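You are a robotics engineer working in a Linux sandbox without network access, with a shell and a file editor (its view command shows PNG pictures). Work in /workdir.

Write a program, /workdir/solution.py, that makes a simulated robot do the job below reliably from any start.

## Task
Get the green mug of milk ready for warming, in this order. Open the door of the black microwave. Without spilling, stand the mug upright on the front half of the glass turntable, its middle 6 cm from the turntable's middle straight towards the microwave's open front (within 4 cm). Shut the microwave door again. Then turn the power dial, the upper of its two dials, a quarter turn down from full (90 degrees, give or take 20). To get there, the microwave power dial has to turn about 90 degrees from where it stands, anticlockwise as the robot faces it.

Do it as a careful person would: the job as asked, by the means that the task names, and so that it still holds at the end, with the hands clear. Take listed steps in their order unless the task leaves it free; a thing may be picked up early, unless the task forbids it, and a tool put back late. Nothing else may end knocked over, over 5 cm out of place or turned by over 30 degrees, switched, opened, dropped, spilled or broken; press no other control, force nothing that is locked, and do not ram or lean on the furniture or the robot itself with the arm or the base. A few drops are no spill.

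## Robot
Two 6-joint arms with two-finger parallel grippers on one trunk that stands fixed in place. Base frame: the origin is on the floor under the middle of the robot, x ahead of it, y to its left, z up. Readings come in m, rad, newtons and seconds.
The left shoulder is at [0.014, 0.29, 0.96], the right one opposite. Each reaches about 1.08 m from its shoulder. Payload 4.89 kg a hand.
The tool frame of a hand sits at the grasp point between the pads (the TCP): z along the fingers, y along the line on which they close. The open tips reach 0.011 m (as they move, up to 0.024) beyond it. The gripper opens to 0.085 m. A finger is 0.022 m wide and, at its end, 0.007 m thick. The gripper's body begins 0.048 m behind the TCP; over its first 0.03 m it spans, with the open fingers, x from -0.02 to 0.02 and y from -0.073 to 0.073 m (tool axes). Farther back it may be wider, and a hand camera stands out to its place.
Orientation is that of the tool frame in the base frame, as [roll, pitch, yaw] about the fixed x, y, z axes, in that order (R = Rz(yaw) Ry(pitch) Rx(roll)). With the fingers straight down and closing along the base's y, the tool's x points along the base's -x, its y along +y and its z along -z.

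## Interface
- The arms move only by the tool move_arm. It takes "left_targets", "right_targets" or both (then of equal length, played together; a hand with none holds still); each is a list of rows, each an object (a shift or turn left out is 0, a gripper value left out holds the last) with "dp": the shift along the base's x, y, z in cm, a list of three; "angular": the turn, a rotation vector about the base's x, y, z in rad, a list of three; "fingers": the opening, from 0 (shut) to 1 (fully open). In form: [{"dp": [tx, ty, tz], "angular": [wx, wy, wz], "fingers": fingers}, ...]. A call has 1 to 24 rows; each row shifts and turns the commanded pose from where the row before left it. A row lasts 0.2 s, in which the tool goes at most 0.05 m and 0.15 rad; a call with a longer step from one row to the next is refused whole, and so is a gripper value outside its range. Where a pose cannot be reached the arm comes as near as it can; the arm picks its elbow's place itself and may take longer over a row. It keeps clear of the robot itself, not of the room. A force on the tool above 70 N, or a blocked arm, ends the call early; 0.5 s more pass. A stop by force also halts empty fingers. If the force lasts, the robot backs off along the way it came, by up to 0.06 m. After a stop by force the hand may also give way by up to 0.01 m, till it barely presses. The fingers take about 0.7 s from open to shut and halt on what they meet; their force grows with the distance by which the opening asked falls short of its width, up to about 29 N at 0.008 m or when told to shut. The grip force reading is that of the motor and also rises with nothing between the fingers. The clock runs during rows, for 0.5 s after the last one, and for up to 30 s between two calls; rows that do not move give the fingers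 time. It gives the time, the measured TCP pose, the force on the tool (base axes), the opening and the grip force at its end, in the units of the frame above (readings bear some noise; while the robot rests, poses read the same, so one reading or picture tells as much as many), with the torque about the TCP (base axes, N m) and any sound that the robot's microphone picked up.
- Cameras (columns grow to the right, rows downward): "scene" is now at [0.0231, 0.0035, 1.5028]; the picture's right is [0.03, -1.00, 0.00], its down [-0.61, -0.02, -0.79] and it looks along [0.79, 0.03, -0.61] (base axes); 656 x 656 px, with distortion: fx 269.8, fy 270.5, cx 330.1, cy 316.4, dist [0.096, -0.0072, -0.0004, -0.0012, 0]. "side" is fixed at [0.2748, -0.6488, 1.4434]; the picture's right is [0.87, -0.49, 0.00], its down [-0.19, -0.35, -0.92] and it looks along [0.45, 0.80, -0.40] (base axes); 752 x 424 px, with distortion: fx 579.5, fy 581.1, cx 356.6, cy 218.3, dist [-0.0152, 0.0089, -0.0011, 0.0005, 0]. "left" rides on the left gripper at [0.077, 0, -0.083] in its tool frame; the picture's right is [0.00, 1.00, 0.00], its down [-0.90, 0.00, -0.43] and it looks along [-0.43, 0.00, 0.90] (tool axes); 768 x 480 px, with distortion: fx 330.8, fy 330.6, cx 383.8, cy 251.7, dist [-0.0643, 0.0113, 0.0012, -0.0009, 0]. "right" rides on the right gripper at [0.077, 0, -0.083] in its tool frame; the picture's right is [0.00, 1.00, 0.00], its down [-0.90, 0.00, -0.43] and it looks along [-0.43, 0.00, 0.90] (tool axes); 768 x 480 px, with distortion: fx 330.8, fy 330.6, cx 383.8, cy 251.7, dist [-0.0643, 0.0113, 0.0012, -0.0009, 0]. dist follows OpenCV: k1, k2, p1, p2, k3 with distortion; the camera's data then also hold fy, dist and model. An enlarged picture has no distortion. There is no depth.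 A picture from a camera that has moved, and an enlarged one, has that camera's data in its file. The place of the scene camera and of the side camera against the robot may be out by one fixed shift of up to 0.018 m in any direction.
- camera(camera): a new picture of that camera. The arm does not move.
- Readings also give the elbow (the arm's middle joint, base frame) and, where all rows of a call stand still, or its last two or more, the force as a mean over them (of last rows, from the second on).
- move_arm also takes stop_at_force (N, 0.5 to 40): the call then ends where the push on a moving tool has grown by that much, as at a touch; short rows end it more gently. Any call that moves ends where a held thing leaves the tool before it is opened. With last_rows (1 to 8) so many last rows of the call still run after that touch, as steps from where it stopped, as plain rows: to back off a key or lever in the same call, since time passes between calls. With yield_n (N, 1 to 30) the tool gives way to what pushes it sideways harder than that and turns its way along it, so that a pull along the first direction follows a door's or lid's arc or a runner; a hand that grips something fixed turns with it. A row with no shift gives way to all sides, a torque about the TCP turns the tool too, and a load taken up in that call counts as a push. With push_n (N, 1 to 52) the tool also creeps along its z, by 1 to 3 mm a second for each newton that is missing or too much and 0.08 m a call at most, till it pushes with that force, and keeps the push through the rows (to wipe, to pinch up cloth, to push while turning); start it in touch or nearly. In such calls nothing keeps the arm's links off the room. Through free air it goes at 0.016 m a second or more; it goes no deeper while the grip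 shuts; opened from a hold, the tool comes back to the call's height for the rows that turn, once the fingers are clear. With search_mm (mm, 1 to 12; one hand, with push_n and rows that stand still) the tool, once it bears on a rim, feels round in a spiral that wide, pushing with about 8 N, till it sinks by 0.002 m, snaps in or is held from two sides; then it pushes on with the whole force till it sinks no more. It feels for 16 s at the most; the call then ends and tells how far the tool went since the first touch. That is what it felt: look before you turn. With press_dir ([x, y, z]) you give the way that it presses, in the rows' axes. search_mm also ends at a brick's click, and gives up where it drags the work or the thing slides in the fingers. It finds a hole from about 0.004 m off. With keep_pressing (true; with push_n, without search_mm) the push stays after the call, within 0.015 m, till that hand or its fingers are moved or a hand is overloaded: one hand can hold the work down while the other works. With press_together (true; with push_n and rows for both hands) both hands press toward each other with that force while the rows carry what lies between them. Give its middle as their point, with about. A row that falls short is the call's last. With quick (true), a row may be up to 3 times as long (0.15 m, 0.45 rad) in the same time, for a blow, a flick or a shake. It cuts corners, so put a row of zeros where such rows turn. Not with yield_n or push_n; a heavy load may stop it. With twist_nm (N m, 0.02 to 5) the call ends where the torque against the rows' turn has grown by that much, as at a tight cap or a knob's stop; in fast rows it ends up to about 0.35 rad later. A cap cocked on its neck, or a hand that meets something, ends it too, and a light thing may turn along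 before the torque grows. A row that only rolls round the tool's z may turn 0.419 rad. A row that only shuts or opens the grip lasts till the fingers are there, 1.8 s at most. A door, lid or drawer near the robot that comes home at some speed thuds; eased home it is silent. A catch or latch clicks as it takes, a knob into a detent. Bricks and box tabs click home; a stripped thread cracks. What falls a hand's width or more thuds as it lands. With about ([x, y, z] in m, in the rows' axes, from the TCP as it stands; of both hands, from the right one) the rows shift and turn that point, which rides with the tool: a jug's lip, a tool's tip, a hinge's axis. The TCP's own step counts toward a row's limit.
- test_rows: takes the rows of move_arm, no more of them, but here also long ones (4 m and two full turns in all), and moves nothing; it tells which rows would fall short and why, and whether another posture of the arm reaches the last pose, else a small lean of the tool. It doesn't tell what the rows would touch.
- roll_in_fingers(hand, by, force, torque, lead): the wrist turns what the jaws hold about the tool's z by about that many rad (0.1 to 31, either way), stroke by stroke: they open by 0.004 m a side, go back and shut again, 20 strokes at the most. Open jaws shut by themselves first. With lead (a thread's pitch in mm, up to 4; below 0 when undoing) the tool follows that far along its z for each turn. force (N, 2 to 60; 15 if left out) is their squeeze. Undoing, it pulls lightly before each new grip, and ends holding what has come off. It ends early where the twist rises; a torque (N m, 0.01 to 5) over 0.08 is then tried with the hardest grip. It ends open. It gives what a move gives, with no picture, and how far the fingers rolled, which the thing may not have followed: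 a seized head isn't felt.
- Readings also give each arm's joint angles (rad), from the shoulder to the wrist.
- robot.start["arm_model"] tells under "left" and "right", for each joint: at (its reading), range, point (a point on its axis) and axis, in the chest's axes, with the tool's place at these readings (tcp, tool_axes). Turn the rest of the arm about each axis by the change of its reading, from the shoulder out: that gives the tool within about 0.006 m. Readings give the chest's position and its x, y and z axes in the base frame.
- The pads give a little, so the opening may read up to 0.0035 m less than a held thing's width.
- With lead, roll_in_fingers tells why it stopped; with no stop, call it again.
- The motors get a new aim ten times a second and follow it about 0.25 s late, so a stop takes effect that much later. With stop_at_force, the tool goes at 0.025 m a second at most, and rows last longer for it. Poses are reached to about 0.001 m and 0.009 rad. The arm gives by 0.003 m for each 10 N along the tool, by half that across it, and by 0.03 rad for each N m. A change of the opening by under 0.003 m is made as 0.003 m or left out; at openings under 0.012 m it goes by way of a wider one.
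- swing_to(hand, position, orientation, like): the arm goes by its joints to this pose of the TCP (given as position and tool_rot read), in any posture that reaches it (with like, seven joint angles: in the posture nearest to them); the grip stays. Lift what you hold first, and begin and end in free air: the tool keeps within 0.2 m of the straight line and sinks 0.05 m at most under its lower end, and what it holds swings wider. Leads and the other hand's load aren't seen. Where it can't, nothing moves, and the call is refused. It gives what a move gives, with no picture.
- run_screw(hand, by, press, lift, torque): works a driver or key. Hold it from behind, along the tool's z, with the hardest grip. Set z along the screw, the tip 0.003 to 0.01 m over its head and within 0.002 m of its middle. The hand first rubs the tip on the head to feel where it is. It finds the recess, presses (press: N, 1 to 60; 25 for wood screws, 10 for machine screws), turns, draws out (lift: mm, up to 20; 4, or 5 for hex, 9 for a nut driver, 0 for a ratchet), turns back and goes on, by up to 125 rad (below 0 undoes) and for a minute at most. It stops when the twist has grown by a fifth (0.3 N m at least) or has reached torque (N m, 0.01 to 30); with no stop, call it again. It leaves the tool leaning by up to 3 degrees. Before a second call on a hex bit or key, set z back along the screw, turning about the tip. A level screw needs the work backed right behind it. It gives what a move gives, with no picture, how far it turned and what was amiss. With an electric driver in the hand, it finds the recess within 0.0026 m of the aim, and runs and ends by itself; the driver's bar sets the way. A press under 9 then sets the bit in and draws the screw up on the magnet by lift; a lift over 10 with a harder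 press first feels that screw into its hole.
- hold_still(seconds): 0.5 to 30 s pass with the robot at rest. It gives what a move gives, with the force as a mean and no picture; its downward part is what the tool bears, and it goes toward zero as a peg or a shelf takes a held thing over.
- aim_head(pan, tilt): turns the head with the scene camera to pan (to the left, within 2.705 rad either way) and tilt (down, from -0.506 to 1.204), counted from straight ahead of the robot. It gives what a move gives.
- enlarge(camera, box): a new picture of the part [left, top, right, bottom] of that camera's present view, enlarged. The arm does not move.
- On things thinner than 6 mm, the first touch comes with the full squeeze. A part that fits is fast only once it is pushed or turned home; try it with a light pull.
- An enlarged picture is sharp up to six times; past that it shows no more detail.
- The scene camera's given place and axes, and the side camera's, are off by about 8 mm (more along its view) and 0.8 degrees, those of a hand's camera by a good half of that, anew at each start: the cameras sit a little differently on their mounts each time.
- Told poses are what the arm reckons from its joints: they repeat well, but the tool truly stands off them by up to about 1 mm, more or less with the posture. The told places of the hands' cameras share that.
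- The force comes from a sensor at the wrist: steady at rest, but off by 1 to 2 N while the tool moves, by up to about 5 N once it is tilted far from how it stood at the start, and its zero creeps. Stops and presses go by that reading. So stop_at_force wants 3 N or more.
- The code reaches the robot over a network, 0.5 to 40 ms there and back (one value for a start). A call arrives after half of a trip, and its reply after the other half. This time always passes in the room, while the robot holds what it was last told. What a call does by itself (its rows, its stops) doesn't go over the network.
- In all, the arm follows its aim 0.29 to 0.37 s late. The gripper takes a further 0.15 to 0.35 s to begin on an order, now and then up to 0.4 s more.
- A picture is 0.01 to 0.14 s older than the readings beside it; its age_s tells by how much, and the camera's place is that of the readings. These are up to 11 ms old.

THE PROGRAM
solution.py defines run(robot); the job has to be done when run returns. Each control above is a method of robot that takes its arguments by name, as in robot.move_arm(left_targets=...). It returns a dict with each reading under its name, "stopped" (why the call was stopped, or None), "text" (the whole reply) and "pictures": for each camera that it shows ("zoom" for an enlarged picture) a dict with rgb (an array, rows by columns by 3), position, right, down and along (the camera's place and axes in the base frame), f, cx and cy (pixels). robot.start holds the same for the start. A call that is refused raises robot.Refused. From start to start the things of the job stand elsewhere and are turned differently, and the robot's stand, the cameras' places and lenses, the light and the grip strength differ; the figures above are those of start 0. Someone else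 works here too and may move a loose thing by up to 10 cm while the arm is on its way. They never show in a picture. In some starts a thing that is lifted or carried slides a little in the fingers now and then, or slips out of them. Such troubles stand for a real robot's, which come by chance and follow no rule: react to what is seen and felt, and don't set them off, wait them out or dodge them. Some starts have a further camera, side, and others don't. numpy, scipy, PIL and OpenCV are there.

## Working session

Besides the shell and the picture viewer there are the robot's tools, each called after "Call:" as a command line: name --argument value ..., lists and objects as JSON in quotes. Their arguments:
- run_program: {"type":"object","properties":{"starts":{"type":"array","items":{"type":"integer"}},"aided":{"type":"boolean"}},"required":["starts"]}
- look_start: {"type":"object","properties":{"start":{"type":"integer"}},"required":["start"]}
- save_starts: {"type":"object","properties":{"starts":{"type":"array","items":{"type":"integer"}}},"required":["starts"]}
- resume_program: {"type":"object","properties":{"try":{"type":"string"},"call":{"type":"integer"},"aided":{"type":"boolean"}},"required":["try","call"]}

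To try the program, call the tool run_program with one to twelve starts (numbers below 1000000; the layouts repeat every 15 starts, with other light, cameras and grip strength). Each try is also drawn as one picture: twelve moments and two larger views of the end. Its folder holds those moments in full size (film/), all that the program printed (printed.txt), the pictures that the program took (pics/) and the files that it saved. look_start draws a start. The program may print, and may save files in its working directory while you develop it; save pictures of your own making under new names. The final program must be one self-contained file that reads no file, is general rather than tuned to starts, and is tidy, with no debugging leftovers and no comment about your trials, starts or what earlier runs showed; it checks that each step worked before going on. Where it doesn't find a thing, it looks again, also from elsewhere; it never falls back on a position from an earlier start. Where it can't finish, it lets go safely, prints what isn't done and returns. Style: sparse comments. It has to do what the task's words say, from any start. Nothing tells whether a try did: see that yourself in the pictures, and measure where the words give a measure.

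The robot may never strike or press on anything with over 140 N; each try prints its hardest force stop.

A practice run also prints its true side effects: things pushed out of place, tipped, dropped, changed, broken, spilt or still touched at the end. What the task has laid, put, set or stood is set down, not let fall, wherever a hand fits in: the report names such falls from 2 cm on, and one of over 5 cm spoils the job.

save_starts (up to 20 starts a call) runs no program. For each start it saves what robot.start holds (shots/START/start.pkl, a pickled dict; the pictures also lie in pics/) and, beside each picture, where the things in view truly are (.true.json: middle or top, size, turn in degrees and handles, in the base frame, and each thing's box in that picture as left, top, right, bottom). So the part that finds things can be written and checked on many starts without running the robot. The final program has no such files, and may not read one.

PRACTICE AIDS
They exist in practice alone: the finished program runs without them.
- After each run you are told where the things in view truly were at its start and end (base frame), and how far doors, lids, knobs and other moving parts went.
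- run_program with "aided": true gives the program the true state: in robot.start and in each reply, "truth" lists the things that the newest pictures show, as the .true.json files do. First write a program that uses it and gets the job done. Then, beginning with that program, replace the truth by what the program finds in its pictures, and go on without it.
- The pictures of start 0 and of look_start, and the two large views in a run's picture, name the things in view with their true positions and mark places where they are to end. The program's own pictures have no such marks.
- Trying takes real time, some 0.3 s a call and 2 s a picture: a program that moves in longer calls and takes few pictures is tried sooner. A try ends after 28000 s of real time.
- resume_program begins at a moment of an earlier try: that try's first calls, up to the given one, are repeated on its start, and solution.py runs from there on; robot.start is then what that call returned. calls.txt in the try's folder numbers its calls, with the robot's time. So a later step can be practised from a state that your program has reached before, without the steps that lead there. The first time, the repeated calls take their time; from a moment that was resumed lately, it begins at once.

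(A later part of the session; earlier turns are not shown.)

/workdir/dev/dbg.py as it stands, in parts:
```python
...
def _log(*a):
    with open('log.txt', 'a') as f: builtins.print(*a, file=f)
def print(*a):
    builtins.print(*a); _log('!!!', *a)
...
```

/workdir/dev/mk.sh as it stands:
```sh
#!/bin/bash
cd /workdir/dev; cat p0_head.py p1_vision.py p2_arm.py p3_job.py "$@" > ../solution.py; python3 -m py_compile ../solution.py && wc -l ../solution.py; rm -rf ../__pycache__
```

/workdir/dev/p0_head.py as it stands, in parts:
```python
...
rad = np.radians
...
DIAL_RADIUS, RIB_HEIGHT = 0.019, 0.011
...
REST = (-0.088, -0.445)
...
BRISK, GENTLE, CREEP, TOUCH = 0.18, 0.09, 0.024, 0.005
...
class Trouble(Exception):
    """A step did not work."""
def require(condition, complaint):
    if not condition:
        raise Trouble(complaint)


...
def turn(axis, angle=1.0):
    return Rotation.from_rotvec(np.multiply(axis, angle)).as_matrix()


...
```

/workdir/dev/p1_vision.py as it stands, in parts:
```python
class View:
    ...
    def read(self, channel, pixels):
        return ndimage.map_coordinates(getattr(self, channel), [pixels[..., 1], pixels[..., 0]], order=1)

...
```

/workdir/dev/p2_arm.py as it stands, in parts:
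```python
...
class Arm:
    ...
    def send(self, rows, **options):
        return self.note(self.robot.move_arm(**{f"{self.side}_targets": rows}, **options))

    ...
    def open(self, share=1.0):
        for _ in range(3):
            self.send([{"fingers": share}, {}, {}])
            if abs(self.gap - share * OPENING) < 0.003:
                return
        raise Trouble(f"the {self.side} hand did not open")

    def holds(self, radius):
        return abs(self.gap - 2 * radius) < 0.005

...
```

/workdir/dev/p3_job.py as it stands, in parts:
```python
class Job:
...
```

View /workdir/start0/pics/000_side.png

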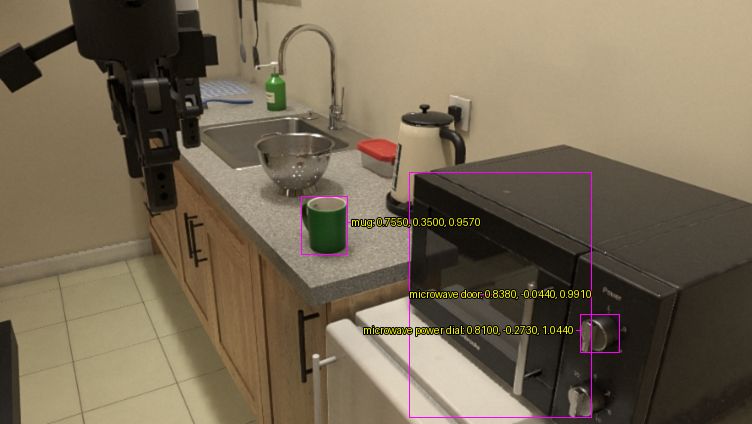

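```bash
cd /workdir; for s in 22 24 27 35; do echo == $s; sed -n '/shift_mug/,/survey_mug/p' runs/007_start$s/log.txt | grep 'move l' | sed -n 4,14p | cut -c1-110; done; sed -n '/#43 /,/#50 /p' runs/007_start26/log.txt | cut -c1-150
```

```text
== 22
  #30 move l t 41.1 [0.8208, 0.3205, 0.9778] F [0.2, -0.4, 0.5] gap 0.0852
  #32 move l t 43.0 [0.8207, 0.3205, 0.9781] F [0.4, 0.4, 0.7] gap 0.078
  #33 move l t 44.9 [0.8208, 0.3207, 0.9972] F [0.3, -0.7, -4.0] gap 0.078
  #35 move l t 47.4 [0.7127, 0.2573, 0.9973] F [0.7, -0.1, -4.1] gap 0.078
  #36 move l t 50.4 [0.7115, 0.2573, 0.9972] F [-0.2, -0.5, -3.6] gap 0.078
  #37 move l t 53.4 [0.7119, 0.2572, 0.9976] F [0.2, -0.1, -3.7] gap 0.0773
  #38 move l t 54.4 [0.712, 0.2572, 0.9973] F [0.2, -0.1, -4.0] gap 0.0773
  #39 move l t 59.4 [0.712, 0.2568, 0.9789] F [0.2, -0.6, 0.1] gap 0.0773
  #40 move l t 60.8 [0.7119, 0.2567, 0.9789] F [1.3, -0.6, -2.0] gap 0.0773 stopped in row 4 (left hand): the 
  #41 move l t 62.0 [0.7119, 0.2566, 0.9788] F [0.8, -0.5, -0.3] gap 0.0773
  #42 move l t 63.6 [0.7119, 0.2566, 0.9776] F [0.6, -0.2, 0.3] gap 0.0852
== 24
  #30 move l t 41.8 [0.8367, 0.4231, 0.9796] F [0.2, 0.0, 0.6] gap 0.0852
  #32 move l t 43.7 [0.8368, 0.4232, 0.9799] F [0.4, 0.0, 2.7] gap 0.0792
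  #33 move l t 45.6 [0.8367, 0.4231, 0.9983] F [0.4, -0.3, -4.2] gap 0.0792
  #35 move l t 49.1 [0.7117, 0.2584, 0.9983] F [1.1, 0.4, -4.2] gap 0.0792
  #36 move l t 51.1 [0.7113, 0.2583, 0.9986] F [0.5, -0.1, -4.0] gap 0.0792
  #37 move l t 53.1 [0.7118, 0.2583, 0.9978] F [0.9, 0.2, -4.2] gap 0.0792
  #38 move l t 54.1 [0.7118, 0.2583, 0.9979] F [0.9, 0.3, -3.8] gap 0.0792
  #39 move l t 59.2 [0.7115, 0.2583, 0.9802] F [0.3, 0.1, -1.9] gap 0.0792 stopped in row 22 (left hand): the 
  #40 move l t 60.4 [0.7114, 0.2583, 0.9801] F [0.0, 0.2, 0.4] gap 0.0792
  #41 move l t 62.0 [0.7113, 0.2584, 0.9792] F [0.5, -0.3, 0.0] gap 0.0852
  #42 move l t 63.3 [0.7113, 0.2584, 0.9792] F [0.5, 0.0, 0.2] gap 0.0852
== 27
  #30 move l t 41.6 [0.7779, 0.47, 0.9789] F [0.1, 0.4, 0.3] gap 0.0853
  #32 move l t 43.5 [0.7779, 0.4701, 0.979] F [0.2, 0.7, 0.4] gap 0.0777
  #33 move l t 45.3 [0.7782, 0.4701, 0.9983] F [-0.3, -0.1, -4.1] gap 0.0777
  #35 move l t 48.2 [0.7612, 0.3087, 0.9987] F [0.0, 0.3, -3.1] gap 0.0777
  #36 move l t 50.8 [0.7616, 0.3094, 0.9974] F [-0.2, 0.1, -4.0] gap 0.0777
  #37 move l t 53.4 [0.7617, 0.3094, 0.9985] F [-0.1, -0.3, -4.0] gap 0.0777
  #38 move l t 54.4 [0.7617, 0.3094, 0.9985] F [0.0, -0.6, -3.8] gap 0.0777
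  #39 move l t 59.4 [0.7616, 0.3097, 0.9792] F [-0.1, -0.3, -1.8] gap 0.0777
  #40 move l t 61.0 [0.7617, 0.3097, 0.9792] F [0.1, -0.1, -1.9] gap 0.0777 stopped in row 5 (left hand): the 
  #41 move l t 62.2 [0.7617, 0.3096, 0.9791] F [0.2, -0.4, 0.2] gap 0.0777
  #42 move l t 63.8 [0.7616, 0.3096, 0.9783] F [-0.1, -0.3, -0.1] gap 0.0853
== 35
  #30 move l t 41.4 [0.7879, 0.2714, 0.9787] F [0.1, -0.1, 0.5] gap 0.0852
  #32 move l t 43.4 [0.788, 0.2717, 0.9792] F [1.6, 0.3, 2.0] gap 0.078
  #33 move l t 45.2 [0.788, 0.2719, 0.9977] F [0.2, 0.1, -4.5] gap 0.078
  #35 move l t 47.3 [0.7117, 0.2586, 0.9972] F [0.7, -0.1, -3.8] gap 0.078
  #36 move l t 50.2 [0.7125, 0.2581, 0.9987] F [0.4, -0.2, -4.3] gap 0.078
  #37 move l t 53.2 [0.7125, 0.2582, 0.9976] F [0.1, 0.5, -3.9] gap 0.078
  #38 move l t 54.2 [0.7126, 0.2583, 0.9974] F [-0.4, 0.5, -4.2] gap 0.078
  #39 move l t 59.5 [0.7122, 0.2584, 0.9793] F [0.6, -0.2, -2.1] gap 0.078 stopped in row 22 (left hand): the 
  #40 move l t 60.7 [0.7122, 0.2583, 0.9793] F [0.7, -0.5, 0.0] gap 0.078
  #41 move l t 62.4 [0.7122, 0.2582, 0.9783] F [0.3, 0.4, 0.4] gap 0.0852
  #42 move l t 63.6 [0.7122, 0.2582, 0.9783] F [0.0, 0.3, 0.6] gap 0.0852
  #43 move l t 63.7 [0.562, 0.308, 1.051] F [0.8, 0.8, 0.3] gap 0.0853
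survey_mug
mug_guesses
  #44 move l t 68.8 [0.4622, 0.3078, 1.2067] F [0.4, -0.3, 0.6] gap 0.0853
  #45 camera {'camera': 'left'}
      fit_mug (array([0.5601, 0.304 , 1.0009]), np.float64(0.7843137254901961)) 0.2s
      handle_bearing 0.41887902047863923 0.0s
  #46 move l t 71.3 [0.4199, 0.4996, 1.2506] F [1.1, -0.3, -0.1] gap 0.0853
embrace_mug 0.5244020257720832 0.025
  #47 move r t 74.7 [0.4814, 0.2589, 0.9664] F [-2.0, -2.2, 3.1] gap 0.0853
  #48 camera {'camera': 'right'}
      fit_mug (array([0.5606, 0.3053, 1.0065]), np.float64(0.8589743589743589)) 0.0s
  #49 move r t 76.3 [0.5095, 0.2749, 0.9574] F [-2.3, -2.0, 3.1] gap 0.0853
  #50 move r t 80.0 [0.5598, 0.3052, 0.9577] F [-2.2, -2.3, 3.1] gap 0.0853
```

```bash
cd /workdir; cat > /tmp/f1.py <<'EOF'
import re,glob
for d in sorted(glob.glob('/workdir/runs/00[67]_*')):
    o=[]
    try: L=open(d+'/log.txt').read().split('\n')
    except: continue
    on=False
    for l in L:
        if l.startswith('embrace'): on=True
        if l.startswith('shut_door'): on=False
        m=re.match(r'\s+#\d+ \w+ r t (\S+) (\[.*?\]) F (\[.*?\]) gap (\S+)',l)
        if m and on: o.append(('' if float(m.group(4))<0.083 else 'o')+'%.1f'%eval(m.group(3))[2])
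    print(d[-8:],*o)
EOF
python3 /tmp/f1.py
```

```text
6_start0 o-3.2 o-3.2 o-3.0 o-2.9 -3.2 -7.6 -5.7 -5.6 -5.4 -5.8 -5.9 -6.0 -4.3 -1.2 o-1.7 o-1.3 1.5 -5.6 -6.2 -6.0 -5.0 -5.7 -7.0 -5.2 -5.7 -5.5 -5.5 -4.7 -3.7 -1.7 o-0.4 o-1.2 o-1.8 o-1.9
6_start1 o-0.2 o-0.4 o-0.1 o0.1 0.3 -4.1 -2.9 -2.4 -3.3 -2.9 -2.7 -2.8 -2.7 -3.0 -2.9 -2.8 -2.7 1.7 1.1 o1.6 o1.7 o0.8 o1.0
6_start3 o-0.5 o-0.4 o-0.4 o-0.9 0.2 -4.6 -5.1 -4.7 -5.9 -5.8 -5.3 -5.5 -5.6 -5.6 -5.9 -5.5 -5.8 -4.7 -2.4 o-1.5 o-1.5 o-1.6 o-1.2
6_start6 o1.5 o1.3 o1.1 o1.4 1.4 -3.0 -2.0 -1.3 -1.3 -1.7 -1.4 -1.8 -1.6 -1.7 -1.5 -1.9 -1.9 0.1 2.2 o2.3 o2.2 o2.4 o2.2
_start22 o4.6 o5.1 o4.5 o4.5 4.5 0.1 0.1 1.1 1.4 1.0 1.1 1.4 1.3 1.2 1.2 1.4 1.5 1.2 1.4 1.3 2.9 4.3 o5.4 o5.0 o5.1
_start23 o-1.9 o-2.0 o-2.4 o-2.8 -2.5 -6.4 -6.3 -6.8 -7.0 -7.4 -6.9 -6.7 -7.0 -6.3 -6.9 -6.9 -6.6 -6.9 -7.1 -6.7 -4.7 -3.0 o-3.0 o-2.9 o-2.9
_start24 o-2.1 o-2.7 o-2.3 o-2.3 -2.5 -7.0 -6.8 -7.3 -6.9 -7.6 -7.5 -7.2 -7.1 -7.5 -7.5 -7.2 -7.3 -7.5 -7.0 -7.4 -6.0 -4.1 o-3.2 o-3.2 o-3.5
_start25 o-4.2 o-3.5 o-3.4 o-3.4 -3.5 -8.0 -7.8 -9.8 -9.9 -9.5 -9.1 -9.4 -9.5 -9.3 -9.9 -9.0 -9.6 -9.2 -9.5 -9.1 -7.5 -5.9 o-5.4 o-5.9 o-5.7
_start26 o3.1 o3.1 o3.1 o3.0 3.2 -1.2 -1.1 -0.2 -0.2 -0.4 -0.9 -0.8 -0.8 -0.6 -0.8 -0.1 -0.6 -0.6 -0.5 0.6 2.9 o3.8 o3.4 o3.5
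_start27 o7.9 o8.0 o7.9 o7.9 8.4 3.8 3.6 3.9 4.5 4.4 4.4 4.7 4.1 4.3 3.8 3.7 4.1 4.5 4.7 4.9 6.4 8.1 o8.6 o8.1 o8.0
_start28 o-0.3 o-0.5 o-0.6 o-0.7 -0.1 -4.9 -5.0 -5.2 -4.7 -5.7 -4.8 -4.8 -5.0 -5.2 -4.9 -4.8 -5.6 -5.5 -5.4 -5.3 -3.7 -2.1 o-0.7 o-1.0 o-1.5
_start29 o0.3 o0.9 o0.6 o0.5 1.1 -4.1 -4.0 -4.0 -3.0 -3.6 -3.6 -3.6 -3.4 -3.5 -4.1 -4.1 -3.3 -3.5 -3.7 -3.5 -1.7 -0.2 o0.8 o0.8 o0.8
_start32 o-3.3 o-3.6 o-3.2 o-3.0 -2.7 -7.5 -7.4 -7.5 -6.8 -7.2 -7.4 -7.3 -7.5 -8.0 -8.2 -7.8 -7.7 -7.9 -7.8 -7.0 -5.6 -3.6 o-3.0 o-3.5 o-3.8
_start34
_start35 o4.8 o4.1 o4.5 o4.4 4.7 0.2 -0.2 -0.8 0.1 0.0 -0.2 -0.3 0.0 -0.1 -0.5 -0.6 -1.0 -0.3 0.0 1.8 3.8 o4.1 o3.8 o3.6
_start36 o2.8 o3.3 o2.8 o2.8 3.5 -1.4 -1.4 -2.0 -1.7 -1.7 -1.6 -1.8 -1.9 -1.9 -2.7 -2.4 -1.9 -2.0 -1.7 1.3 1.5 2.0 o2.4 o1.8 o2.5
```

```bash
cd /workdir/dev; bash mk.sh dbg.py
```

```text
995 ../solution.py
```

Call:
run_program --starts '[0,11,12,25,26,34]' --aided true

```text
start 0: the program ran to its end; ended at 226 s after 137 calls; force stops 0; side effects: none; picture: runs/009_start0/film.png
truly, at the start (base frame, m): microwave door middle [0.838, -0.044, 0.991], turned to 0.0 degrees (shut 0.0, open 100.0); mug middle [0.755, 0.35, 0.957], turned 107.0 degrees; microwave plate top [1.004, -0.052, 0.902], turned -90.0 degrees; microwave power dial middle [0.81, -0.273, 1.044], turned to 180.0 degrees (shut 0.0, open 180.0)
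truly, at the end (base frame, m): microwave door middle [0.838, -0.044, 0.991], turned to 0.0 degrees (shut 0.0, open 100.0); mug middle [0.951, -0.054, 0.949], turned -1.0 degrees; microwave plate top [1.004, -0.052, 0.902], turned -90.0 degrees; microwave power dial middle [0.81, -0.273, 1.044], turned to 90.1 degrees (shut 0.0, open 180.0); microwave timer dial middle [0.81, -0.273, 0.947], turned to 0.0 degrees (shut 0.0, open 300.0); microwave turntable middle [1.004, -0.052, 0.898], turned to -0.0 degrees (shut 0.0, open 90.0)
truly, parts that move: microwave door turns from 0 (shut) to 100 (open) degrees: 0 at the start, 0 to 90 on the way, 0 at the end; microwave power dial turns from 0 (shut) to 180 (open) degrees: 180 at the start, 90.1 to 180 on the way, 90.1 at the end; microwave timer dial turns from 0 (shut) to 300 (open) degrees: 0 at the start, 0 to 0 on the way, 0 at the end; microwave turntable turns from 0 (shut) to 90 (open) degrees: 0 at the start, 0 to 0 on the way, -0 at the end; kettle lid turns from 0 (shut) to 82 (open) degrees: -0 at the start, -0 to -0 on the way, -0 at the end; kettle switch turns from 0 (shut) to 14 (open) degrees: 0 at the start, 0 to 0 on the way, 0 at the end
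The mug is in the microwave, the door is shut and the power is turned down.

start 11: the program ran to its end; ended at 241 s after 141 calls; force stops 0; side effects: none; picture: runs/009_start11/film.png
truly, at the start (base frame, m): microwave door middle [0.688, 0.006, 0.991], turned to 0.0 degrees (shut 0.0, open 100.0); mug middle [0.673, 0.414, 0.957], turned -167.0 degrees; microwave power dial middle [0.66, -0.223, 1.044], turned to 180.0 degrees (shut 0.0, open 180.0); microwave timer dial middle [0.66, -0.223, 0.947], turned to 0.0 degrees (shut 0.0, open 300.0)
truly, at the end (base frame, m): microwave door middle [0.688, 0.006, 0.991], turned to 0.0 degrees (shut 0.0, open 100.0); mug middle [0.798, -0.004, 0.949], turned 1.0 degrees; microwave plate top [0.854, -0.002, 0.902], turned -90.0 degrees; microwave power dial middle [0.66, -0.223, 1.044], turned to 89.9 degrees (shut 0.0, open 180.0); microwave timer dial middle [0.66, -0.223, 0.947], turned to 0.0 degrees (shut 0.0, open 300.0); microwave turntable middle [0.854, -0.002, 0.898], turned to -0.1 degrees (shut 0.0, open 90.0)
truly, parts that move: microwave door turns from 0 (shut) to 100 (open) degrees: 0 at the start, 0 to 90 on the way, 0 at the end; microwave power dial turns from 0 (shut) to 180 (open) degrees: 180 at the start, 89.9 to 180 on the way, 89.9 at the end; microwave timer dial turns from 0 (shut) to 300 (open) degrees: 0 at the start, 0 to 0 on the way, 0 at the end; microwave turntable turns from 0 (shut) to 90 (open) degrees: 0 at the start, -0.1 to 0 on the way, -0.1 at the end; kettle switch turns from 0 (shut) to 14 (open) degrees: 0 at the start, 0 to 0 on the way, 0 at the end; kettle lid turns from 0 (shut) to 82 (open) degrees: -0 at the start, -0 to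 -0 on the way, -0 at the end
The mug is in the microwave, the door is shut and the power is turned down.

start 12: the program ran to its end; ended at 232 s after 138 calls; force stops 0; side effects: none; picture: runs/009_start12/film.png
truly, at the start (base frame, m): microwave door middle [0.888, 0.006, 0.991], turned to 0.0 degrees (shut 0.0, open 100.0); mug middle [0.784, 0.451, 0.957], turned -79.0 degrees; microwave power dial middle [0.86, -0.223, 1.044], turned to 180.0 degrees (shut 0.0, open 180.0); microwave timer dial middle [0.86, -0.223, 0.947], turned to 0.0 degrees (shut 0.0, open 300.0)
truly, at the end (base frame, m): microwave door middle [0.888, 0.006, 0.991], turned to -0.0 degrees (shut 0.0, open 100.0); mug middle [1.001, -0.005, 0.949], turned -7.0 degrees; microwave plate top [1.054, -0.002, 0.902], turned -90.0 degrees; microwave power dial middle [0.86, -0.223, 1.044], turned to 89.7 degrees (shut 0.0, open 180.0); microwave timer dial middle [0.86, -0.223, 0.947], turned to 0.0 degrees (shut 0.0, open 300.0); microwave turntable middle [1.054, -0.002, 0.898], turned to -0.0 degrees (shut 0.0, open 90.0)
truly, parts that move: microwave door turns from 0 (shut) to 100 (open) degrees: 0 at the start, 0 to 89.9 on the way, -0 at the end; microwave power dial turns from 0 (shut) to 180 (open) degrees: 180 at the start, 89.7 to 180 on the way, 89.7 at the end; microwave timer dial turns from 0 (shut) to 300 (open) degrees: 0 at the start, 0 to 0 on the way, 0 at the end; microwave turntable turns from 0 (shut) to 90 (open) degrees: 0 at the start, 0 to 0 on the way, -0 at the end; kettle lid turns from 0 (shut) to 82 (open) degrees: -0 at the start, -0 to -0 on the way, -0 at the end; kettle switch turns from 0 (shut) to 14 (open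) degrees: 0 at the start, 0 to 0 on the way, 0 at the end
The mug is in the microwave, the door is shut and the power is turned down.

start 25: the program ran to its end; ended at 244 s after 140 calls; force stops 0; side effects: none; picture: runs/009_start25/film.png
truly, at the start (base frame, m): microwave door middle [0.788, 0.006, 0.991], turned to 0.0 degrees (shut 0.0, open 100.0); mug middle [0.8, 0.408, 0.957], turned 178.0 degrees; microwave power dial middle [0.761, -0.223, 1.044], turned to 180.0 degrees (shut 0.0, open 180.0); microwave timer dial middle [0.761, -0.223, 0.947], turned to 0.0 degrees (shut 0.0, open 300.0)
truly, at the end (base frame, m): microwave door middle [0.788, 0.006, 0.991], turned to 0.0 degrees (shut 0.0, open 100.0); mug middle [0.902, 0.001, 0.949], turned 2.0 degrees; microwave plate top [0.954, -0.002, 0.902], turned -90.0 degrees; microwave power dial middle [0.761, -0.223, 1.044], turned to 90.2 degrees (shut 0.0, open 180.0); microwave timer dial middle [0.761, -0.223, 0.947], turned to 0.0 degrees (shut 0.0, open 300.0); microwave turntable middle [0.954, -0.002, 0.898], turned to -0.5 degrees (shut 0.0, open 90.0)
truly, parts that move: microwave door turns from 0 (shut) to 100 (open) degrees: 0 at the start, 0 to 90.5 on the way, 0 at the end; microwave power dial turns from 0 (shut) to 180 (open) degrees: 180 at the start, 90.2 to 180 on the way, 90.2 at the end; microwave timer dial turns from 0 (shut) to 300 (open) degrees: 0 at the start, 0 to 0 on the way, 0 at the end; microwave turntable turns from 0 (shut) to 90 (open) degrees: 0 at the start, -0.5 to 0 on the way, -0.5 at the end; kettle lid turns from 0 (shut) to 82 (open) degrees: -0 at the start, -0 to -0 on the way, -0 at the end; kettle switch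 turns from 0 (shut) to 14 (open) degrees: 0 at the start, 0 to 0 on the way, 0 at the end
The mug is in the microwave, the door is shut and the power is turned down.

start 26: the program ran to its end; ended at 235 s after 137 calls; force stops 0; side effects: none; picture: runs/009_start26/film.png
truly, at the start (base frame, m): microwave door middle [0.688, 0.006, 0.991], turned to 0.0 degrees (shut 0.0, open 100.0); mug middle [0.673, 0.414, 0.957], turned -167.0 degrees; microwave power dial middle [0.66, -0.223, 1.044], turned to 180.0 degrees (shut 0.0, open 180.0); microwave timer dial middle [0.66, -0.223, 0.947], turned to 0.0 degrees (shut 0.0, open 300.0); kettle switch middle [0.811, 0.411, 0.948], turned to 0.0 degrees (shut 0.0, open 14.0)
truly, at the end (base frame, m): microwave door middle [0.688, 0.006, 0.991], turned to -0.0 degrees (shut 0.0, open 100.0); mug middle [0.801, -0.004, 0.949], turned 0.0 degrees; microwave plate top [0.854, -0.002, 0.902], turned -90.0 degrees; microwave power dial middle [0.66, -0.223, 1.044], turned to 89.9 degrees (shut 0.0, open 180.0); microwave timer dial middle [0.66, -0.223, 0.947], turned to 0.0 degrees (shut 0.0, open 300.0); microwave turntable middle [0.854, -0.002, 0.898], turned to -0.0 degrees (shut 0.0, open 90.0)
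truly, parts that move: microwave door turns from 0 (shut) to 100 (open) degrees: 0 at the start, 0 to 90.3 on the way, -0 at the end; microwave power dial turns from 0 (shut) to 180 (open) degrees: 180 at the start, 89.9 to 180 on the way, 89.9 at the end; microwave timer dial turns from 0 (shut) to 300 (open) degrees: 0 at the start, 0 to 0 on the way, 0 at the end; kettle switch turns from 0 (shut) to 14 (open) degrees: 0 at the start, 0 to 0 on the way, 0 at the end; microwave turntable turns from 0 (shut) to 90 (open) degrees: 0 at the start, 0 to 0 on the way, -0 at the end; kettle lid turns from 0 (shut) to 82 (open) degrees: -0 at the start, -0 to -0 on the way, -0 at the end
The mug is in the microwave, the door is shut and the power is turned down.

start 34: the program ran to its end; ended at 232 s after 138 calls; force stops 0; side effects: none; picture: runs/009_start34/film.png
truly, at the start (base frame, m): microwave door middle [0.838, -0.044, 0.991], turned to 0.0 degrees (shut 0.0, open 100.0); mug middle [0.771, 0.374, 0.957], turned -11.0 degrees; microwave plate top [1.004, -0.052, 0.902], turned -90.0 degrees; microwave power dial middle [0.81, -0.273, 1.044], turned to 180.0 degrees (shut 0.0, open 180.0); microwave timer dial middle [0.81, -0.273, 0.947], turned to 0.0 degrees (shut 0.0, open 300.0)
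truly, at the end (base frame, m): microwave door middle [0.838, -0.044, 0.991], turned to -0.0 degrees (shut 0.0, open 100.0); mug middle [0.945, -0.054, 0.949], turned -2.0 degrees; microwave plate top [1.004, -0.052, 0.902], turned -90.0 degrees; microwave power dial middle [0.81, -0.273, 1.044], turned to 90.5 degrees (shut 0.0, open 180.0); microwave timer dial middle [0.81, -0.273, 0.947], turned to 0.0 degrees (shut 0.0, open 300.0); microwave turntable middle [1.004, -0.052, 0.898], turned to -0.0 degrees (shut 0.0, open 90.0)
truly, parts that move: microwave door turns from 0 (shut) to 100 (open) degrees: 0 at the start, 0 to 90.2 on the way, -0 at the end; microwave power dial turns from 0 (shut) to 180 (open) degrees: 180 at the start, 90.5 to 180 on the way, 90.5 at the end; microwave timer dial turns from 0 (shut) to 300 (open) degrees: 0 at the start, 0 to 0 on the way, 0 at the end; microwave turntable turns from 0 (shut) to 90 (open) degrees: 0 at the start, 0 to 0 on the way, -0 at the end; kettle lid turns from 0 (shut) to 82 (open) degrees: -0 at the start, -0 to -0 on the way, -0 at the end; kettle switch turns from 0 (shut) to 14 (open) degrees: 0 at the start, 0 to 0 on the way, 0 at the end
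The mug is in the microwave, the door is shut and the power is turned down.
```

```bash
cd /workdir; python3 dev/summ.py runs/009_*; grep -c 'as was asked' runs/009_*/log.txt; sed -n '/^fetch_mug/,/^embrace/p' runs/009_start26/log.txt | cut -c1-150
```

```text
009_start0 camera:100,100 oven:98,72 door:100,87,100 mug:93,70,62,82,77,87,76 counte:53 held_m:96,96,100,100,84 plate:95 dial:93,84
   hang 46/1 47/2 47/2 47/1 52/3 | F fetch8 park_8 open_7 load_8 shut_21 turn_9
009_start11 camera:100,100 oven:96,59 door:92,92,92 mug:92,74,68,67,85,74,84,73 counte:52 held_m:100,100,100,100,98 plate:97 dial:91,88
   hang 45/1 46/1 46/1 46/1 46/1 | F fetch5 park_6 open_6 load_6 shut_14 turn_5
009_start12 camera:100,100 oven:96,60 door:100,90,97 mug:82,67,58,89,76,88,73 counte:53 held_m:98,96,100,98,96 plate:100 dial:93,91
   hang 46/2 47/2 46/1 47/1 47/2 | F fetch6 park_4 open_5 load_5 shut_12 turn_7
009_start25 camera:100,100 oven:97,74 door:100,67,100 mug:87,69,74,69,85,75,88,73 counte:56 held_m:98,100,100,92,92 plate:98 dial:93,86
   hang 46/1 45/1 45/1 46/0 46/2 | F fetch8 park_10 open_14 load_11 shut_12 turn_7
009_start26 camera:100,93 oven:96,76 door:97,75,92 mug:91,73,69,80,74,84,82 counte:54 held_m:98,100,98,96,94 plate:100 dial:93,88
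   hang 45/2 46/2 49/0 49/0 49/1 | F fetch5 park_3 open_5 load_4 shut_10 turn_6
009_start34 camera:100,100 oven:98,76 door:97,95,100 mug:84,70,67,98,72,87,75 counte:56 held_m:98,88,96,92,92 plate:98 dial:93,88
   hang 46/1 46/1 46/1 46/1 46/2 | F fetch5 park_4 open_7 load_5 shut_13 turn_6
runs/009_start0/log.txt:2
runs/009_start11/log.txt:2
runs/009_start12/log.txt:2
runs/009_start25/log.txt:2
runs/009_start26/log.txt:2
runs/009_start34/log.txt:2
fetch_mug
  #14 move r t 22.3 [0.5259, 0.0589, 0.9923] F [-2.1, -1.1, 3.7] gap 0.0853
survey_mug
mug_guesses
  #15 move l t 24.6 [0.4198, 0.5001, 1.2502] F [1.0, 0.0, 0.0] gap 0.0853
  #16 aim_ r t 25.6 [0.5259, 0.0587, 0.9925] F [-1.8, -0.9, 4.0] gap 0.0853
  #17 camera {'camera': 'scene'} ('TRUE', array([0.6915, 0.4183]), [0.91, 1.005], -167.0, 0)
      green_spots [array([0.7624, 0.444 , 0.9681]), array([2.1017, 3.3383, 0.3582])] 0.0s
  #18 enlarge {'camera': 'scene', 'box': [169, 251, 302, 384]} ('TRUE', array([0.6915, 0.4183]), [0.91, 1.005], -167.0, 0)
      green_spots [array([0.705 , 0.4113, 1.0104])] 0.0s
      fit_mug (array([0.6928, 0.4049, 1.0142]), np.float64(0.9102564102564102)) 0.0s
overlook [0.6928 0.4049 1.0142]
  #19 test every row is in reach
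  #20 move l t 28.6 [0.672, 0.4049, 1.214] F [0.4, -0.2, 0.0] gap 0.0853
  #21 camera {'camera': 'left'} ('TRUE', array([0.6915, 0.4183]), [0.91, 1.005], -167.0, 0)
      fit_mug (array([0.689 , 0.4171, 1.0032]), np.float64(0.7352941176470589)) 0.1s
      handle_bearing -2.9321531433504733 0.0s
find_handover
  #22 move l t 30.9 [0.5459, 0.3283, 1.2034] F [0.9, 0.1, -0.7] gap 0.0853
  #23 camera {'camera': 'left'} ('TRUE', array([0.6915, 0.4183]), [0.91, 1.005], -167.0, 0)
  #24 move l t 32.4 [0.5461, 0.2877, 1.2032] F [1.0, -0.2, 0.2] gap 0.0853
  #25 camera {'camera': 'left'} ('TRUE', array([0.6915, 0.4183]), [0.91, 1.005], -167.0, 0)
      counter_corner (array([0.506 , 0.2452, 0.9082]), np.float32(0.5474306)) 0.0s
plan_shift -2.9321531433504733 0.517817303885708
  #26 test every row is in reach
shift_mug -2.9321531433504733 0.5235987755982988 -2.309616084345106 0.0
overlook [0.689  0.4171 1.0032]
  #27 test every row is in reach
  #28 move l t 34.6 [0.6692, 0.4174, 1.2026] F [0.4, -0.1, 0.3] gap 0.0853
  #29 move l t 37.5 [0.6894, 0.4173, 1.0483] F [1.1, -0.5, -0.2] gap 0.0853
  #30 camera {'camera': 'left'} ('TRUE', array([0.6915, 0.4183]), [0.91, 1.005], -167.0, 0)
      fit_mug (array([0.6884, 0.4162, 1.0065]), np.float64(0.696078431372549)) 0.0s
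      handle_bearing -2.9321531433504733 0.0s
  #31 move l t 39.1 [0.6881, 0.4162, 1.0264] F [1.0, 0.2, 0.8] gap 0.0853
  #32 move l t 42.1 [0.6881, 0.416, 0.9793] F [0.3, 0.3, 0.2] gap 0.0853
  #33 camera {'camera': 'left'} ('TRUE', array([0.6915, 0.4183]), [0.91, 1.005], -167.0, 0)
      fit_mug (array([0.6894, 0.4172, 1.0044]), np.float64(0.8)) 0.0s
  #34 move l t 43.5 [0.6881, 0.416, 0.9793] F [0.3, 0.4, 0.3] gap 0.0853
  #35 move l t 45.7 [0.6881, 0.416, 0.9794] F [0.5, 0.1, 0.6] gap 0.0788
  #36 move l t 47.6 [0.6884, 0.4164, 0.9988] F [0.0, 0.7, -4.7] gap 0.0788
  #37 move l t 48.9 [0.6884, 0.4164, 0.9987] F [-0.1, 0.8, -4.8] gap 0.0788
  #38 move l t 53.5 [0.6274, 0.3621, 0.9983] F [0.6, 0.4, -4.1] gap 0.0788
  #39 move l t 58.2 [0.5656, 0.3082, 0.9985] F [0.4, 0.3, -4.0] gap 0.0788
  #40 move l t 59.4 [0.5655, 0.3083, 0.9984] F [0.3, 0.5, -3.6] gap 0.0788
  #41 move l t 62.1 [0.5662, 0.3075, 0.9987] F [0.6, 0.1, -3.9] gap 0.0788
  #42 move l t 63.4 [0.5662, 0.3075, 0.9987] F [0.7, 0.0, -3.9] gap 0.0788
  #43 move l t 66.0 [0.5668, 0.3075, 0.9995] F [0.4, 0.2, -4.7] gap 0.0788
  #44 move l t 67.3 [0.5668, 0.3075, 0.9994] F [0.3, 0.1, -4.8] gap 0.0788
  #45 move l t 69.9 [0.566, 0.3079, 0.9988] F [0.4, 0.4, -4.4] gap 0.0788
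  #46 move l t 71.2 [0.5661, 0.3079, 0.9989] F [0.6, 0.3, -4.7] gap 0.0788
  #47 move l t 76.5 [0.5656, 0.3075, 0.9795] F [0.2, 0.4, -2.4] gap 0.0788 stopped in row 22 (left hand): the force on the tool changed by as much as 
  #48 move l t 77.4 [0.5655, 0.3074, 0.9795] F [-0.4, 0.0, 0.1] gap 0.0788
  #49 move l t 78.6 [0.5655, 0.3074, 0.9795] F [-0.3, -0.1, 0.2] gap 0.0788
  #50 move l t 80.3 [0.5655, 0.3075, 0.9785] F [0.8, 0.2, 0.5] gap 0.0853
  #51 move l t 81.5 [0.5655, 0.3075, 0.9785] F [0.7, 0.5, 0.4] gap 0.0853
  #52 move l t 83.4 [0.5659, 0.3074, 1.0484] F [0.6, 0.2, -0.1] gap 0.0853
survey_mug
mug_guesses
overlook [0.5655 0.3075 1.0032]
  #53 test every row is in reach
  #54 move l t 88.5 [0.5454, 0.3077, 1.2024] F [0.1, 0.1, -0.4] gap 0.0853
  #55 camera {'camera': 'left'} ('TRUE', array([0.5627, 0.3052]), [0.91, 1.005], 31.0, 0)
      fit_mug (array([0.5623, 0.3048, 1.0039]), np.float64(0.7450980392156863)) 0.1s
      handle_bearing 0.48869219055841207 0.0s
  #56 move l t 91.2 [0.4201, 0.5002, 1.2502] F [1.3, 0.4, 0.1] gap 0.0853
embrace_mug 0.517817303885708 0.025
```

```bash
cd /workdir/dev; cat > fa.py <<'EOF'

# ---- fault injection ----
_fired = set()
def _once(k):
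    if k in FAULTS and k not in _fired:
        _fired.add(k); _log('!!! FAULT', k); return True
    return False
_plan = Job.plan_shift
def _p(self, *a):
    yaw, end, lean = _plan(self, *a)
    return (yaw, end, rad(FAULTS['lean'])) if _once('lean') else (yaw, end, lean)
Job.plan_shift = _p
_carry = Job.carry
def _c(self, x, y, foot, *a):
    if y == REST[1] and _once('lane'):
        _carry(self, x, -0.3, foot - 0.008); self.right.open(); self.right.send([{"dp": [0, 0, 0.8]}])
        raise Trouble('injected')
    return _carry(self, x, y, foot, *a)
Job.carry = _c
_sw = Job.swing_door
def _s(self, goal, step):
    if goal > 1.5 and _once('opening'):
        _sw(self, rad(FAULTS['opening']), step); self.left.open(0.5); raise Trouble('injected')
    if self.door > 1.5 and _once('shutting'):
        _sw(self, rad(FAULTS['shutting']), step); self.left.open(0.5); raise Trouble('injected')
    if 'ajar' in FAULTS and goal < rad(3.9) and self.plate is not None and FAULTS['ajar'] > 0:
        FAULTS['ajar'] -= 1; return True
    return _sw(self, goal, step)
Job.swing_door = _s
_ins = Job.insert_mug
def _i(self, x, y, top):
    if _once('cavity'):
        _ins(self, x + FAULTS['cavity'], y, top); self.right.send([{"dp": [0, 0, -1.2]}]); self.right.open(); self.right.send([{"dp": [0, 0, 1.2]}])
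        raise Trouble('injected')
    if _once('misplace'):
        return _ins(self, x + 0.01, y + 0.028, top)
    return _ins(self, x, y, top)
Job.insert_mug = _i
_ch = Job.check_hold
def _h(self):
    r = _ch(self)
    if self.plate is not None and FAULTS.get('slide', 0) > 0:
        FAULTS['slide'] -= 1; return False
    return r
Job.check_hold = _h
_mv = Arm.move
def _m(self, position, rotation=None, speed=BRISK):
    if self.side == 'right' and self.holds(DIAL_RADIUS) and _once('dial'):
        rotation = self.rotation @ turn(Z, -rad(FAULTS['dial']))
    return _mv(self, position, rotation, speed)
Arm.move = _m
_fp = Job.find_plate
def _f(self):
    require('noplate' not in FAULTS, 'injected'); return _fp(self)
Job.find_plate = _f
_em = Job.embrace_mug
def _e(self, *a):
    if _once('moved'): self.rim = self.rim + [-0.02, -0.05, 0]
    return _em(self, *a)
Job.embrace_mug = _e
EOF
echo "FAULTS = dict(lean=15, lane=1, opening=40, cavity=-0.015, ajar=3, dial=50)" > /tmp/fA.py; bash mk.sh dbg.py fa.py /tmp/fA.py
```

```text
1056 ../solution.py
```

Call:
run_program --starts '[3,6,8]' --aided true

```text
start 3: the program ran to its end; ended at 123 s after 78 calls; force stops 0; side effects: none; picture: runs/010_start3/film.png
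truly, at the start (base frame, m): microwave door middle [0.688, -0.194, 0.991], turned to 0.0 degrees (shut 0.0, open 100.0); mug middle [0.617, 0.269, 0.957], turned 174.0 degrees; microwave power dial middle [0.66, -0.423, 1.044], turned to 180.0 degrees (shut 0.0, open 180.0); microwave timer dial middle [0.66, -0.423, 0.947], turned to 0.0 degrees (shut 0.0, open 300.0)
truly, at the end (base frame, m): microwave door middle [0.688, -0.194, 0.991], turned to 0.0 degrees (shut 0.0, open 100.0); mug middle [0.554, -0.322, 0.893], turned 0.0 degrees; microwave plate top [0.854, -0.202, 0.902], turned -90.0 degrees; microwave power dial middle [0.66, -0.423, 1.044], turned to 180.0 degrees (shut 0.0, open 180.0); microwave timer dial middle [0.66, -0.423, 0.947], turned to 0.0 degrees (shut 0.0, open 300.0); colander middle [0.688, 0.518, 0.972], turned 100.0 degrees; microwave turntable middle [0.854, -0.202, 0.898], turned to 0.0 degrees (shut 0.0, open 90.0)
truly, parts that move: microwave door turns from 0 (shut) to 100 (open) degrees: 0 at the start, 0 to 0 on the way, 0 at the end; microwave power dial turns from 0 (shut) to 180 (open) degrees: 180 at the start, 180 to 180 on the way, 180 at the end; microwave timer dial turns from 0 (shut) to 300 (open) degrees: 0 at the start, 0 to 0 on the way, 0 at the end; microwave turntable turns from 0 (shut) to 90 (open) degrees: 0 at the start, 0 to 0 on the way, 0 at the end; kettle lid turns from 0 (shut) to 82 (open) degrees: -0 at the start, -0 to -0 on the way, -0 at the end; kettle switch turns from 0 (shut) to 14 (open) degrees: 0 at the start, 0 to 0 on the way, 0 at the end
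Could not carry it past the door: injected.
Could not carry it past the door: the right hand fell short of its place.
Could not carry it past the door: the right hand fell short of its place.
Not done: carry it past the door, open the door, find the turntable, stand the mug on it, shut the door, turn the power dial

start 6: the program ran to its end; ended at 113 s after 83 calls; force stops 0; side effects: none; picture: runs/010_start6/film.png
truly, at the start (base frame, m): microwave door middle [0.888, 0.006, 0.991], turned to 0.0 degrees (shut 0.0, open 100.0); mug middle [0.846, 0.379, 0.957], turned 18.0 degrees; microwave power dial middle [0.86, -0.223, 1.044], turned to 180.0 degrees (shut 0.0, open 180.0); microwave timer dial middle [0.86, -0.223, 0.947], turned to 0.0 degrees (shut 0.0, open 300.0)
truly, at the end (base frame, m): microwave door middle [0.888, 0.006, 0.991], turned to 0.0 degrees (shut 0.0, open 100.0); mug middle [0.757, -0.123, 0.893], turned 0.0 degrees; microwave power dial middle [0.86, -0.223, 1.044], turned to 180.0 degrees (shut 0.0, open 180.0); microwave timer dial middle [0.86, -0.223, 0.947], turned to 0.0 degrees (shut 0.0, open 300.0); microwave turntable middle [1.054, -0.002, 0.898], turned to 0.0 degrees (shut 0.0, open 90.0)
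truly, parts that move: microwave door turns from 0 (shut) to 100 (open) degrees: 0 at the start, 0 to 0 on the way, 0 at the end; microwave power dial turns from 0 (shut) to 180 (open) degrees: 180 at the start, 180 to 180 on the way, 180 at the end; microwave timer dial turns from 0 (shut) to 300 (open) degrees: 0 at the start, 0 to 0 on the way, 0 at the end; microwave turntable turns from 0 (shut) to 90 (open) degrees: 0 at the start, 0 to 0 on the way, 0 at the end; kettle lid turns from 0 (shut) to 82 (open) degrees: -0 at the start, -0 to -0 on the way, -0 at the end; kettle switch turns from 0 (shut) to 14 (open) degrees: 0 at the start, 0 to 0 on the way, 0 at the end
Could not carry it past the door: injected.
Could not carry it past the door: the mug is not where it was seen.
Could not carry it past the door: the mug is not where it was seen.
Not done: carry it past the door, open the door, find the turntable, stand the mug on it, shut the door, turn the power dial

start 8: the program ran to its end; ended at 118 s after 83 calls; force stops 0; side effects: none; picture: runs/010_start8/film.png
truly, at the start (base frame, m): microwave door middle [0.838, -0.044, 0.991], turned to 0.0 degrees (shut 0.0, open 100.0); mug middle [0.808, 0.359, 0.957], turned 4.0 degrees; microwave plate top [1.004, -0.052, 0.902], turned -90.0 degrees; microwave power dial middle [0.81, -0.273, 1.044], turned to 180.0 degrees (shut 0.0, open 180.0); microwave timer dial middle [0.81, -0.273, 0.947], turned to 0.0 degrees (shut 0.0, open 300.0)
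truly, at the end (base frame, m): microwave door middle [0.838, -0.044, 0.991], turned to 0.0 degrees (shut 0.0, open 100.0); mug middle [0.704, -0.17, 0.893], turned 0.0 degrees; microwave plate top [1.004, -0.052, 0.902], turned -90.0 degrees; microwave power dial middle [0.81, -0.273, 1.044], turned to 180.0 degrees (shut 0.0, open 180.0); microwave timer dial middle [0.81, -0.273, 0.947], turned to 0.0 degrees (shut 0.0, open 300.0); microwave turntable middle [1.004, -0.052, 0.898], turned to 0.0 degrees (shut 0.0, open 90.0)
truly, parts that move: microwave door turns from 0 (shut) to 100 (open) degrees: 0 at the start, 0 to 0 on the way, 0 at the end; microwave power dial turns from 0 (shut) to 180 (open) degrees: 180 at the start, 180 to 180 on the way, 180 at the end; microwave timer dial turns from 0 (shut) to 300 (open) degrees: 0 at the start, 0 to 0 on the way, 0 at the end; microwave turntable turns from 0 (shut) to 90 (open) degrees: 0 at the start, 0 to 0 on the way, 0 at the end; kettle lid turns from 0 (shut) to 82 (open) degrees: -0 at the start, -0 to -0 on the way, -0 at the end; kettle switch turns from 0 (shut) to 14 (open) degrees: 0 at the start, 0 to 0 on the way, 0 at the end
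Could not carry it past the door: injected.
Could not carry it past the door: the mug is not where it was seen.
Could not carry it past the door: the mug is not where it was seen.
Not done: carry it past the door, open the door, find the turntable, stand the mug on it, shut the door, turn the power dial
```

```bash
cd /workdir; sed -n '/FAULT lane/,$p' runs/010_start8/log.txt | cut -c1-150;  sed -n '/FAULT lane/,$p' runs/010_start3/log.txt | cut -c1-250; python3 dev/summ.py runs/010_*
```

```text
!!! FAULT lane
carry -0.135 -0.3 0.002999999999999999
  #71 move r t 105.2 [0.6893, -0.1698, 0.9083] F [0.9, -1.4, -6.1] gap 0.0763
  #72 move r t 106.9 [0.6893, -0.1698, 0.9084] F [0.8, -2.1, -2.2] gap 0.0853
  #73 move r t 107.8 [0.6894, -0.1697, 0.9167] F [1.1, -1.8, -2.1] gap 0.0853
!!! Could not carry it past the door: injected.
park_mug
regain_mug
  #74 move r t 108.7 [0.6893, -0.1697, 0.9166] F [1.0, -1.9, -2.2] gap 0.0853
leave_mug
  #75 move r t 109.9 [0.6893, -0.1697, 0.9166] F [0.8, -1.7, -2.2] gap 0.0853
  #76 move r t 112.2 [0.599, -0.1691, 0.9165] F [1.1, -1.7, -2.1] gap 0.0853
embrace_mug -0.0035926618307173665 0.05
  #77 move r t 113.5 [0.599, -0.169, 0.9307] F [0.9, -1.7, -2.4] gap 0.0853
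  #78 camera {'camera': 'right'} ('TRUE', array([ 0.685, -0.17 ]), [0.846, 0.941], 0.0, 0)
      fit_mug (array([ 0.712 , -0.1653,  0.9593]), np.float64(0.46153846153846156)) 0.1s
!!! Could not carry it past the door: the mug is not where it was seen.
park_mug
regain_mug
  #79 move r t 114.5 [0.599, -0.169, 0.9307] F [0.7, -1.9, -2.4] gap 0.0853
leave_mug
  #80 move r t 115.8 [0.599, -0.169, 0.9307] F [0.7, -1.8, -2.1] gap 0.0853
  #81 move r t 117.1 [0.599, -0.169, 0.9307] F [1.0, -1.8, -2.5] gap 0.0853
embrace_mug -0.003592662679029443 0.05
  #82 move r t 118.4 [0.5987, -0.1693, 0.9451] F [1.0, -1.6, -2.5] gap 0.0853
  #83 camera {'camera': 'right'} ('TRUE', array([ 0.685, -0.17 ]), [0.846, 0.941], 0.0, 0)
      fit_mug (array([ 0.6864, -0.1681,  0.9803]), np.float64(0.44871794871794873)) 0.0s
!!! Could not carry it past the door: the mug is not where it was seen.
!!! Not done: carry it past the door, open the door, find the turntable, stand the mug on it, shut the door, turn the power dial
let_go
!!! FAULT lane
carry -0.135 -0.3 0.002999999999999999
  #70 move r t 113.8 [0.5396, -0.3216, 0.9146] F [-0.7, -2.0, -5.3] gap 0.0768
  #71 move r t 115.5 [0.5396, -0.3218, 0.9141] F [-0.6, -2.1, -1.5] gap 0.0851
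  #72 move r t 116.3 [0.5397, -0.3217, 0.9224] F [-0.1, -2.2, -1.9] gap 0.0851
!!! Could not carry it past the door: injected.
park_mug
regain_mug
  #73 move r t 117.2 [0.5397, -0.3217, 0.9223] F [-0.1, -1.8, -1.7] gap 0.0851
leave_mug
  #74 move r t 118.4 [0.5397, -0.3217, 0.9222] F [-0.2, -1.7, -2.2] gap 0.0851
  #75 move r t 120.0 [0.4721, -0.3224, 0.9226] F [-0.4, -1.9, -1.5] gap 0.0851 right hand out of reach, approached as far as the arm can: row 5 (row 5: the arm would meet the robot's body; short by 0.005 m and 0.0 rad)
!!! Could not carry it past the door: the right hand fell short of its place.
park_mug
regain_mug
  #76 move r t 120.9 [0.4722, -0.3223, 0.9225] F [0.0, -1.7, -1.6] gap 0.0851
leave_mug
  #77 move r t 122.1 [0.4722, -0.3224, 0.9225] F [-0.4, -2.1, -1.3] gap 0.0851
  #78 move r t 123.0 [0.4722, -0.3223, 0.9225] F [-0.1, -1.5, -1.3] gap 0.0851 right hand out of reach, approached as far as the arm can: row 1 (row 1: the arm would meet the robot's body; short by 0.004 m and 0.0 rad)
!!! Could not carry it past the door: the right hand fell short of its place.
!!! Not done: carry it past the door, open the door, find the turntable, stand the mug on it, shut the door, turn the power dial
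let_go
010_start3 camera:100,98 oven:89,75 door:95 mug:93,68,72,84,78,92 counte:47 held_m:100,100,100
   hang 45/1 46/1 53/1 | F fetch6 park_6
    #26 FAULT lean
    #69 FAULT lane
    #72 Could not carry it past the door: injected.
    #75 right hand out of reach, approached as far as the arm can: row 5 (row 5: the arm would meet the robot's body; 
    #75 Could not carry it past the door: the right hand fell short of its place.
    #78 right hand out of reach, approached as far as the arm can: row 1 (row 1: the arm would meet the robot's body; 
    #78 Could not carry it past the door: the right hand fell short of its place.
    #78 Not done: carry it past the door, open the door, find the turntable, stand the mug on it, shut the door, turn the power dial
010_start6 camera:100,100 oven:97,76 door:95 mug:91,70,71,86,73,89,42,44 counte:38 held_m:100,100,100
   hang 46/1 47/1 47/1 | F fetch5 park_4
    #27 FAULT lean
    #70 FAULT lane
    #73 Could not carry it past the door: injected.
    #78 Could not carry it past the door: the mug is not where it was seen.
    #83 Could not carry it past the door: the mug is not where it was seen.
    #83 Not done: carry it past the door, open the door, find the turntable, stand the mug on it, shut the door, turn the power dial
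010_start8 camera:100,100 oven:98,78 door:100 mug:89,76,73,88,77,87,46,44 counte:49 held_m:96,98,100
   hang 46/1 46/1 47/1 | F fetch7 park_7
    #26 FAULT lean
    #70 FAULT lane
    #73 Could not carry it past the door: injected.
    #78 Could not carry it past the door: the mug is not where it was seen.
    #83 Could not carry it past the door: the mug is not where it was seen.
    #83 Not done: carry it past the door, open the door, find the turntable, stand the mug on it, shut the door, turn the power dial
```

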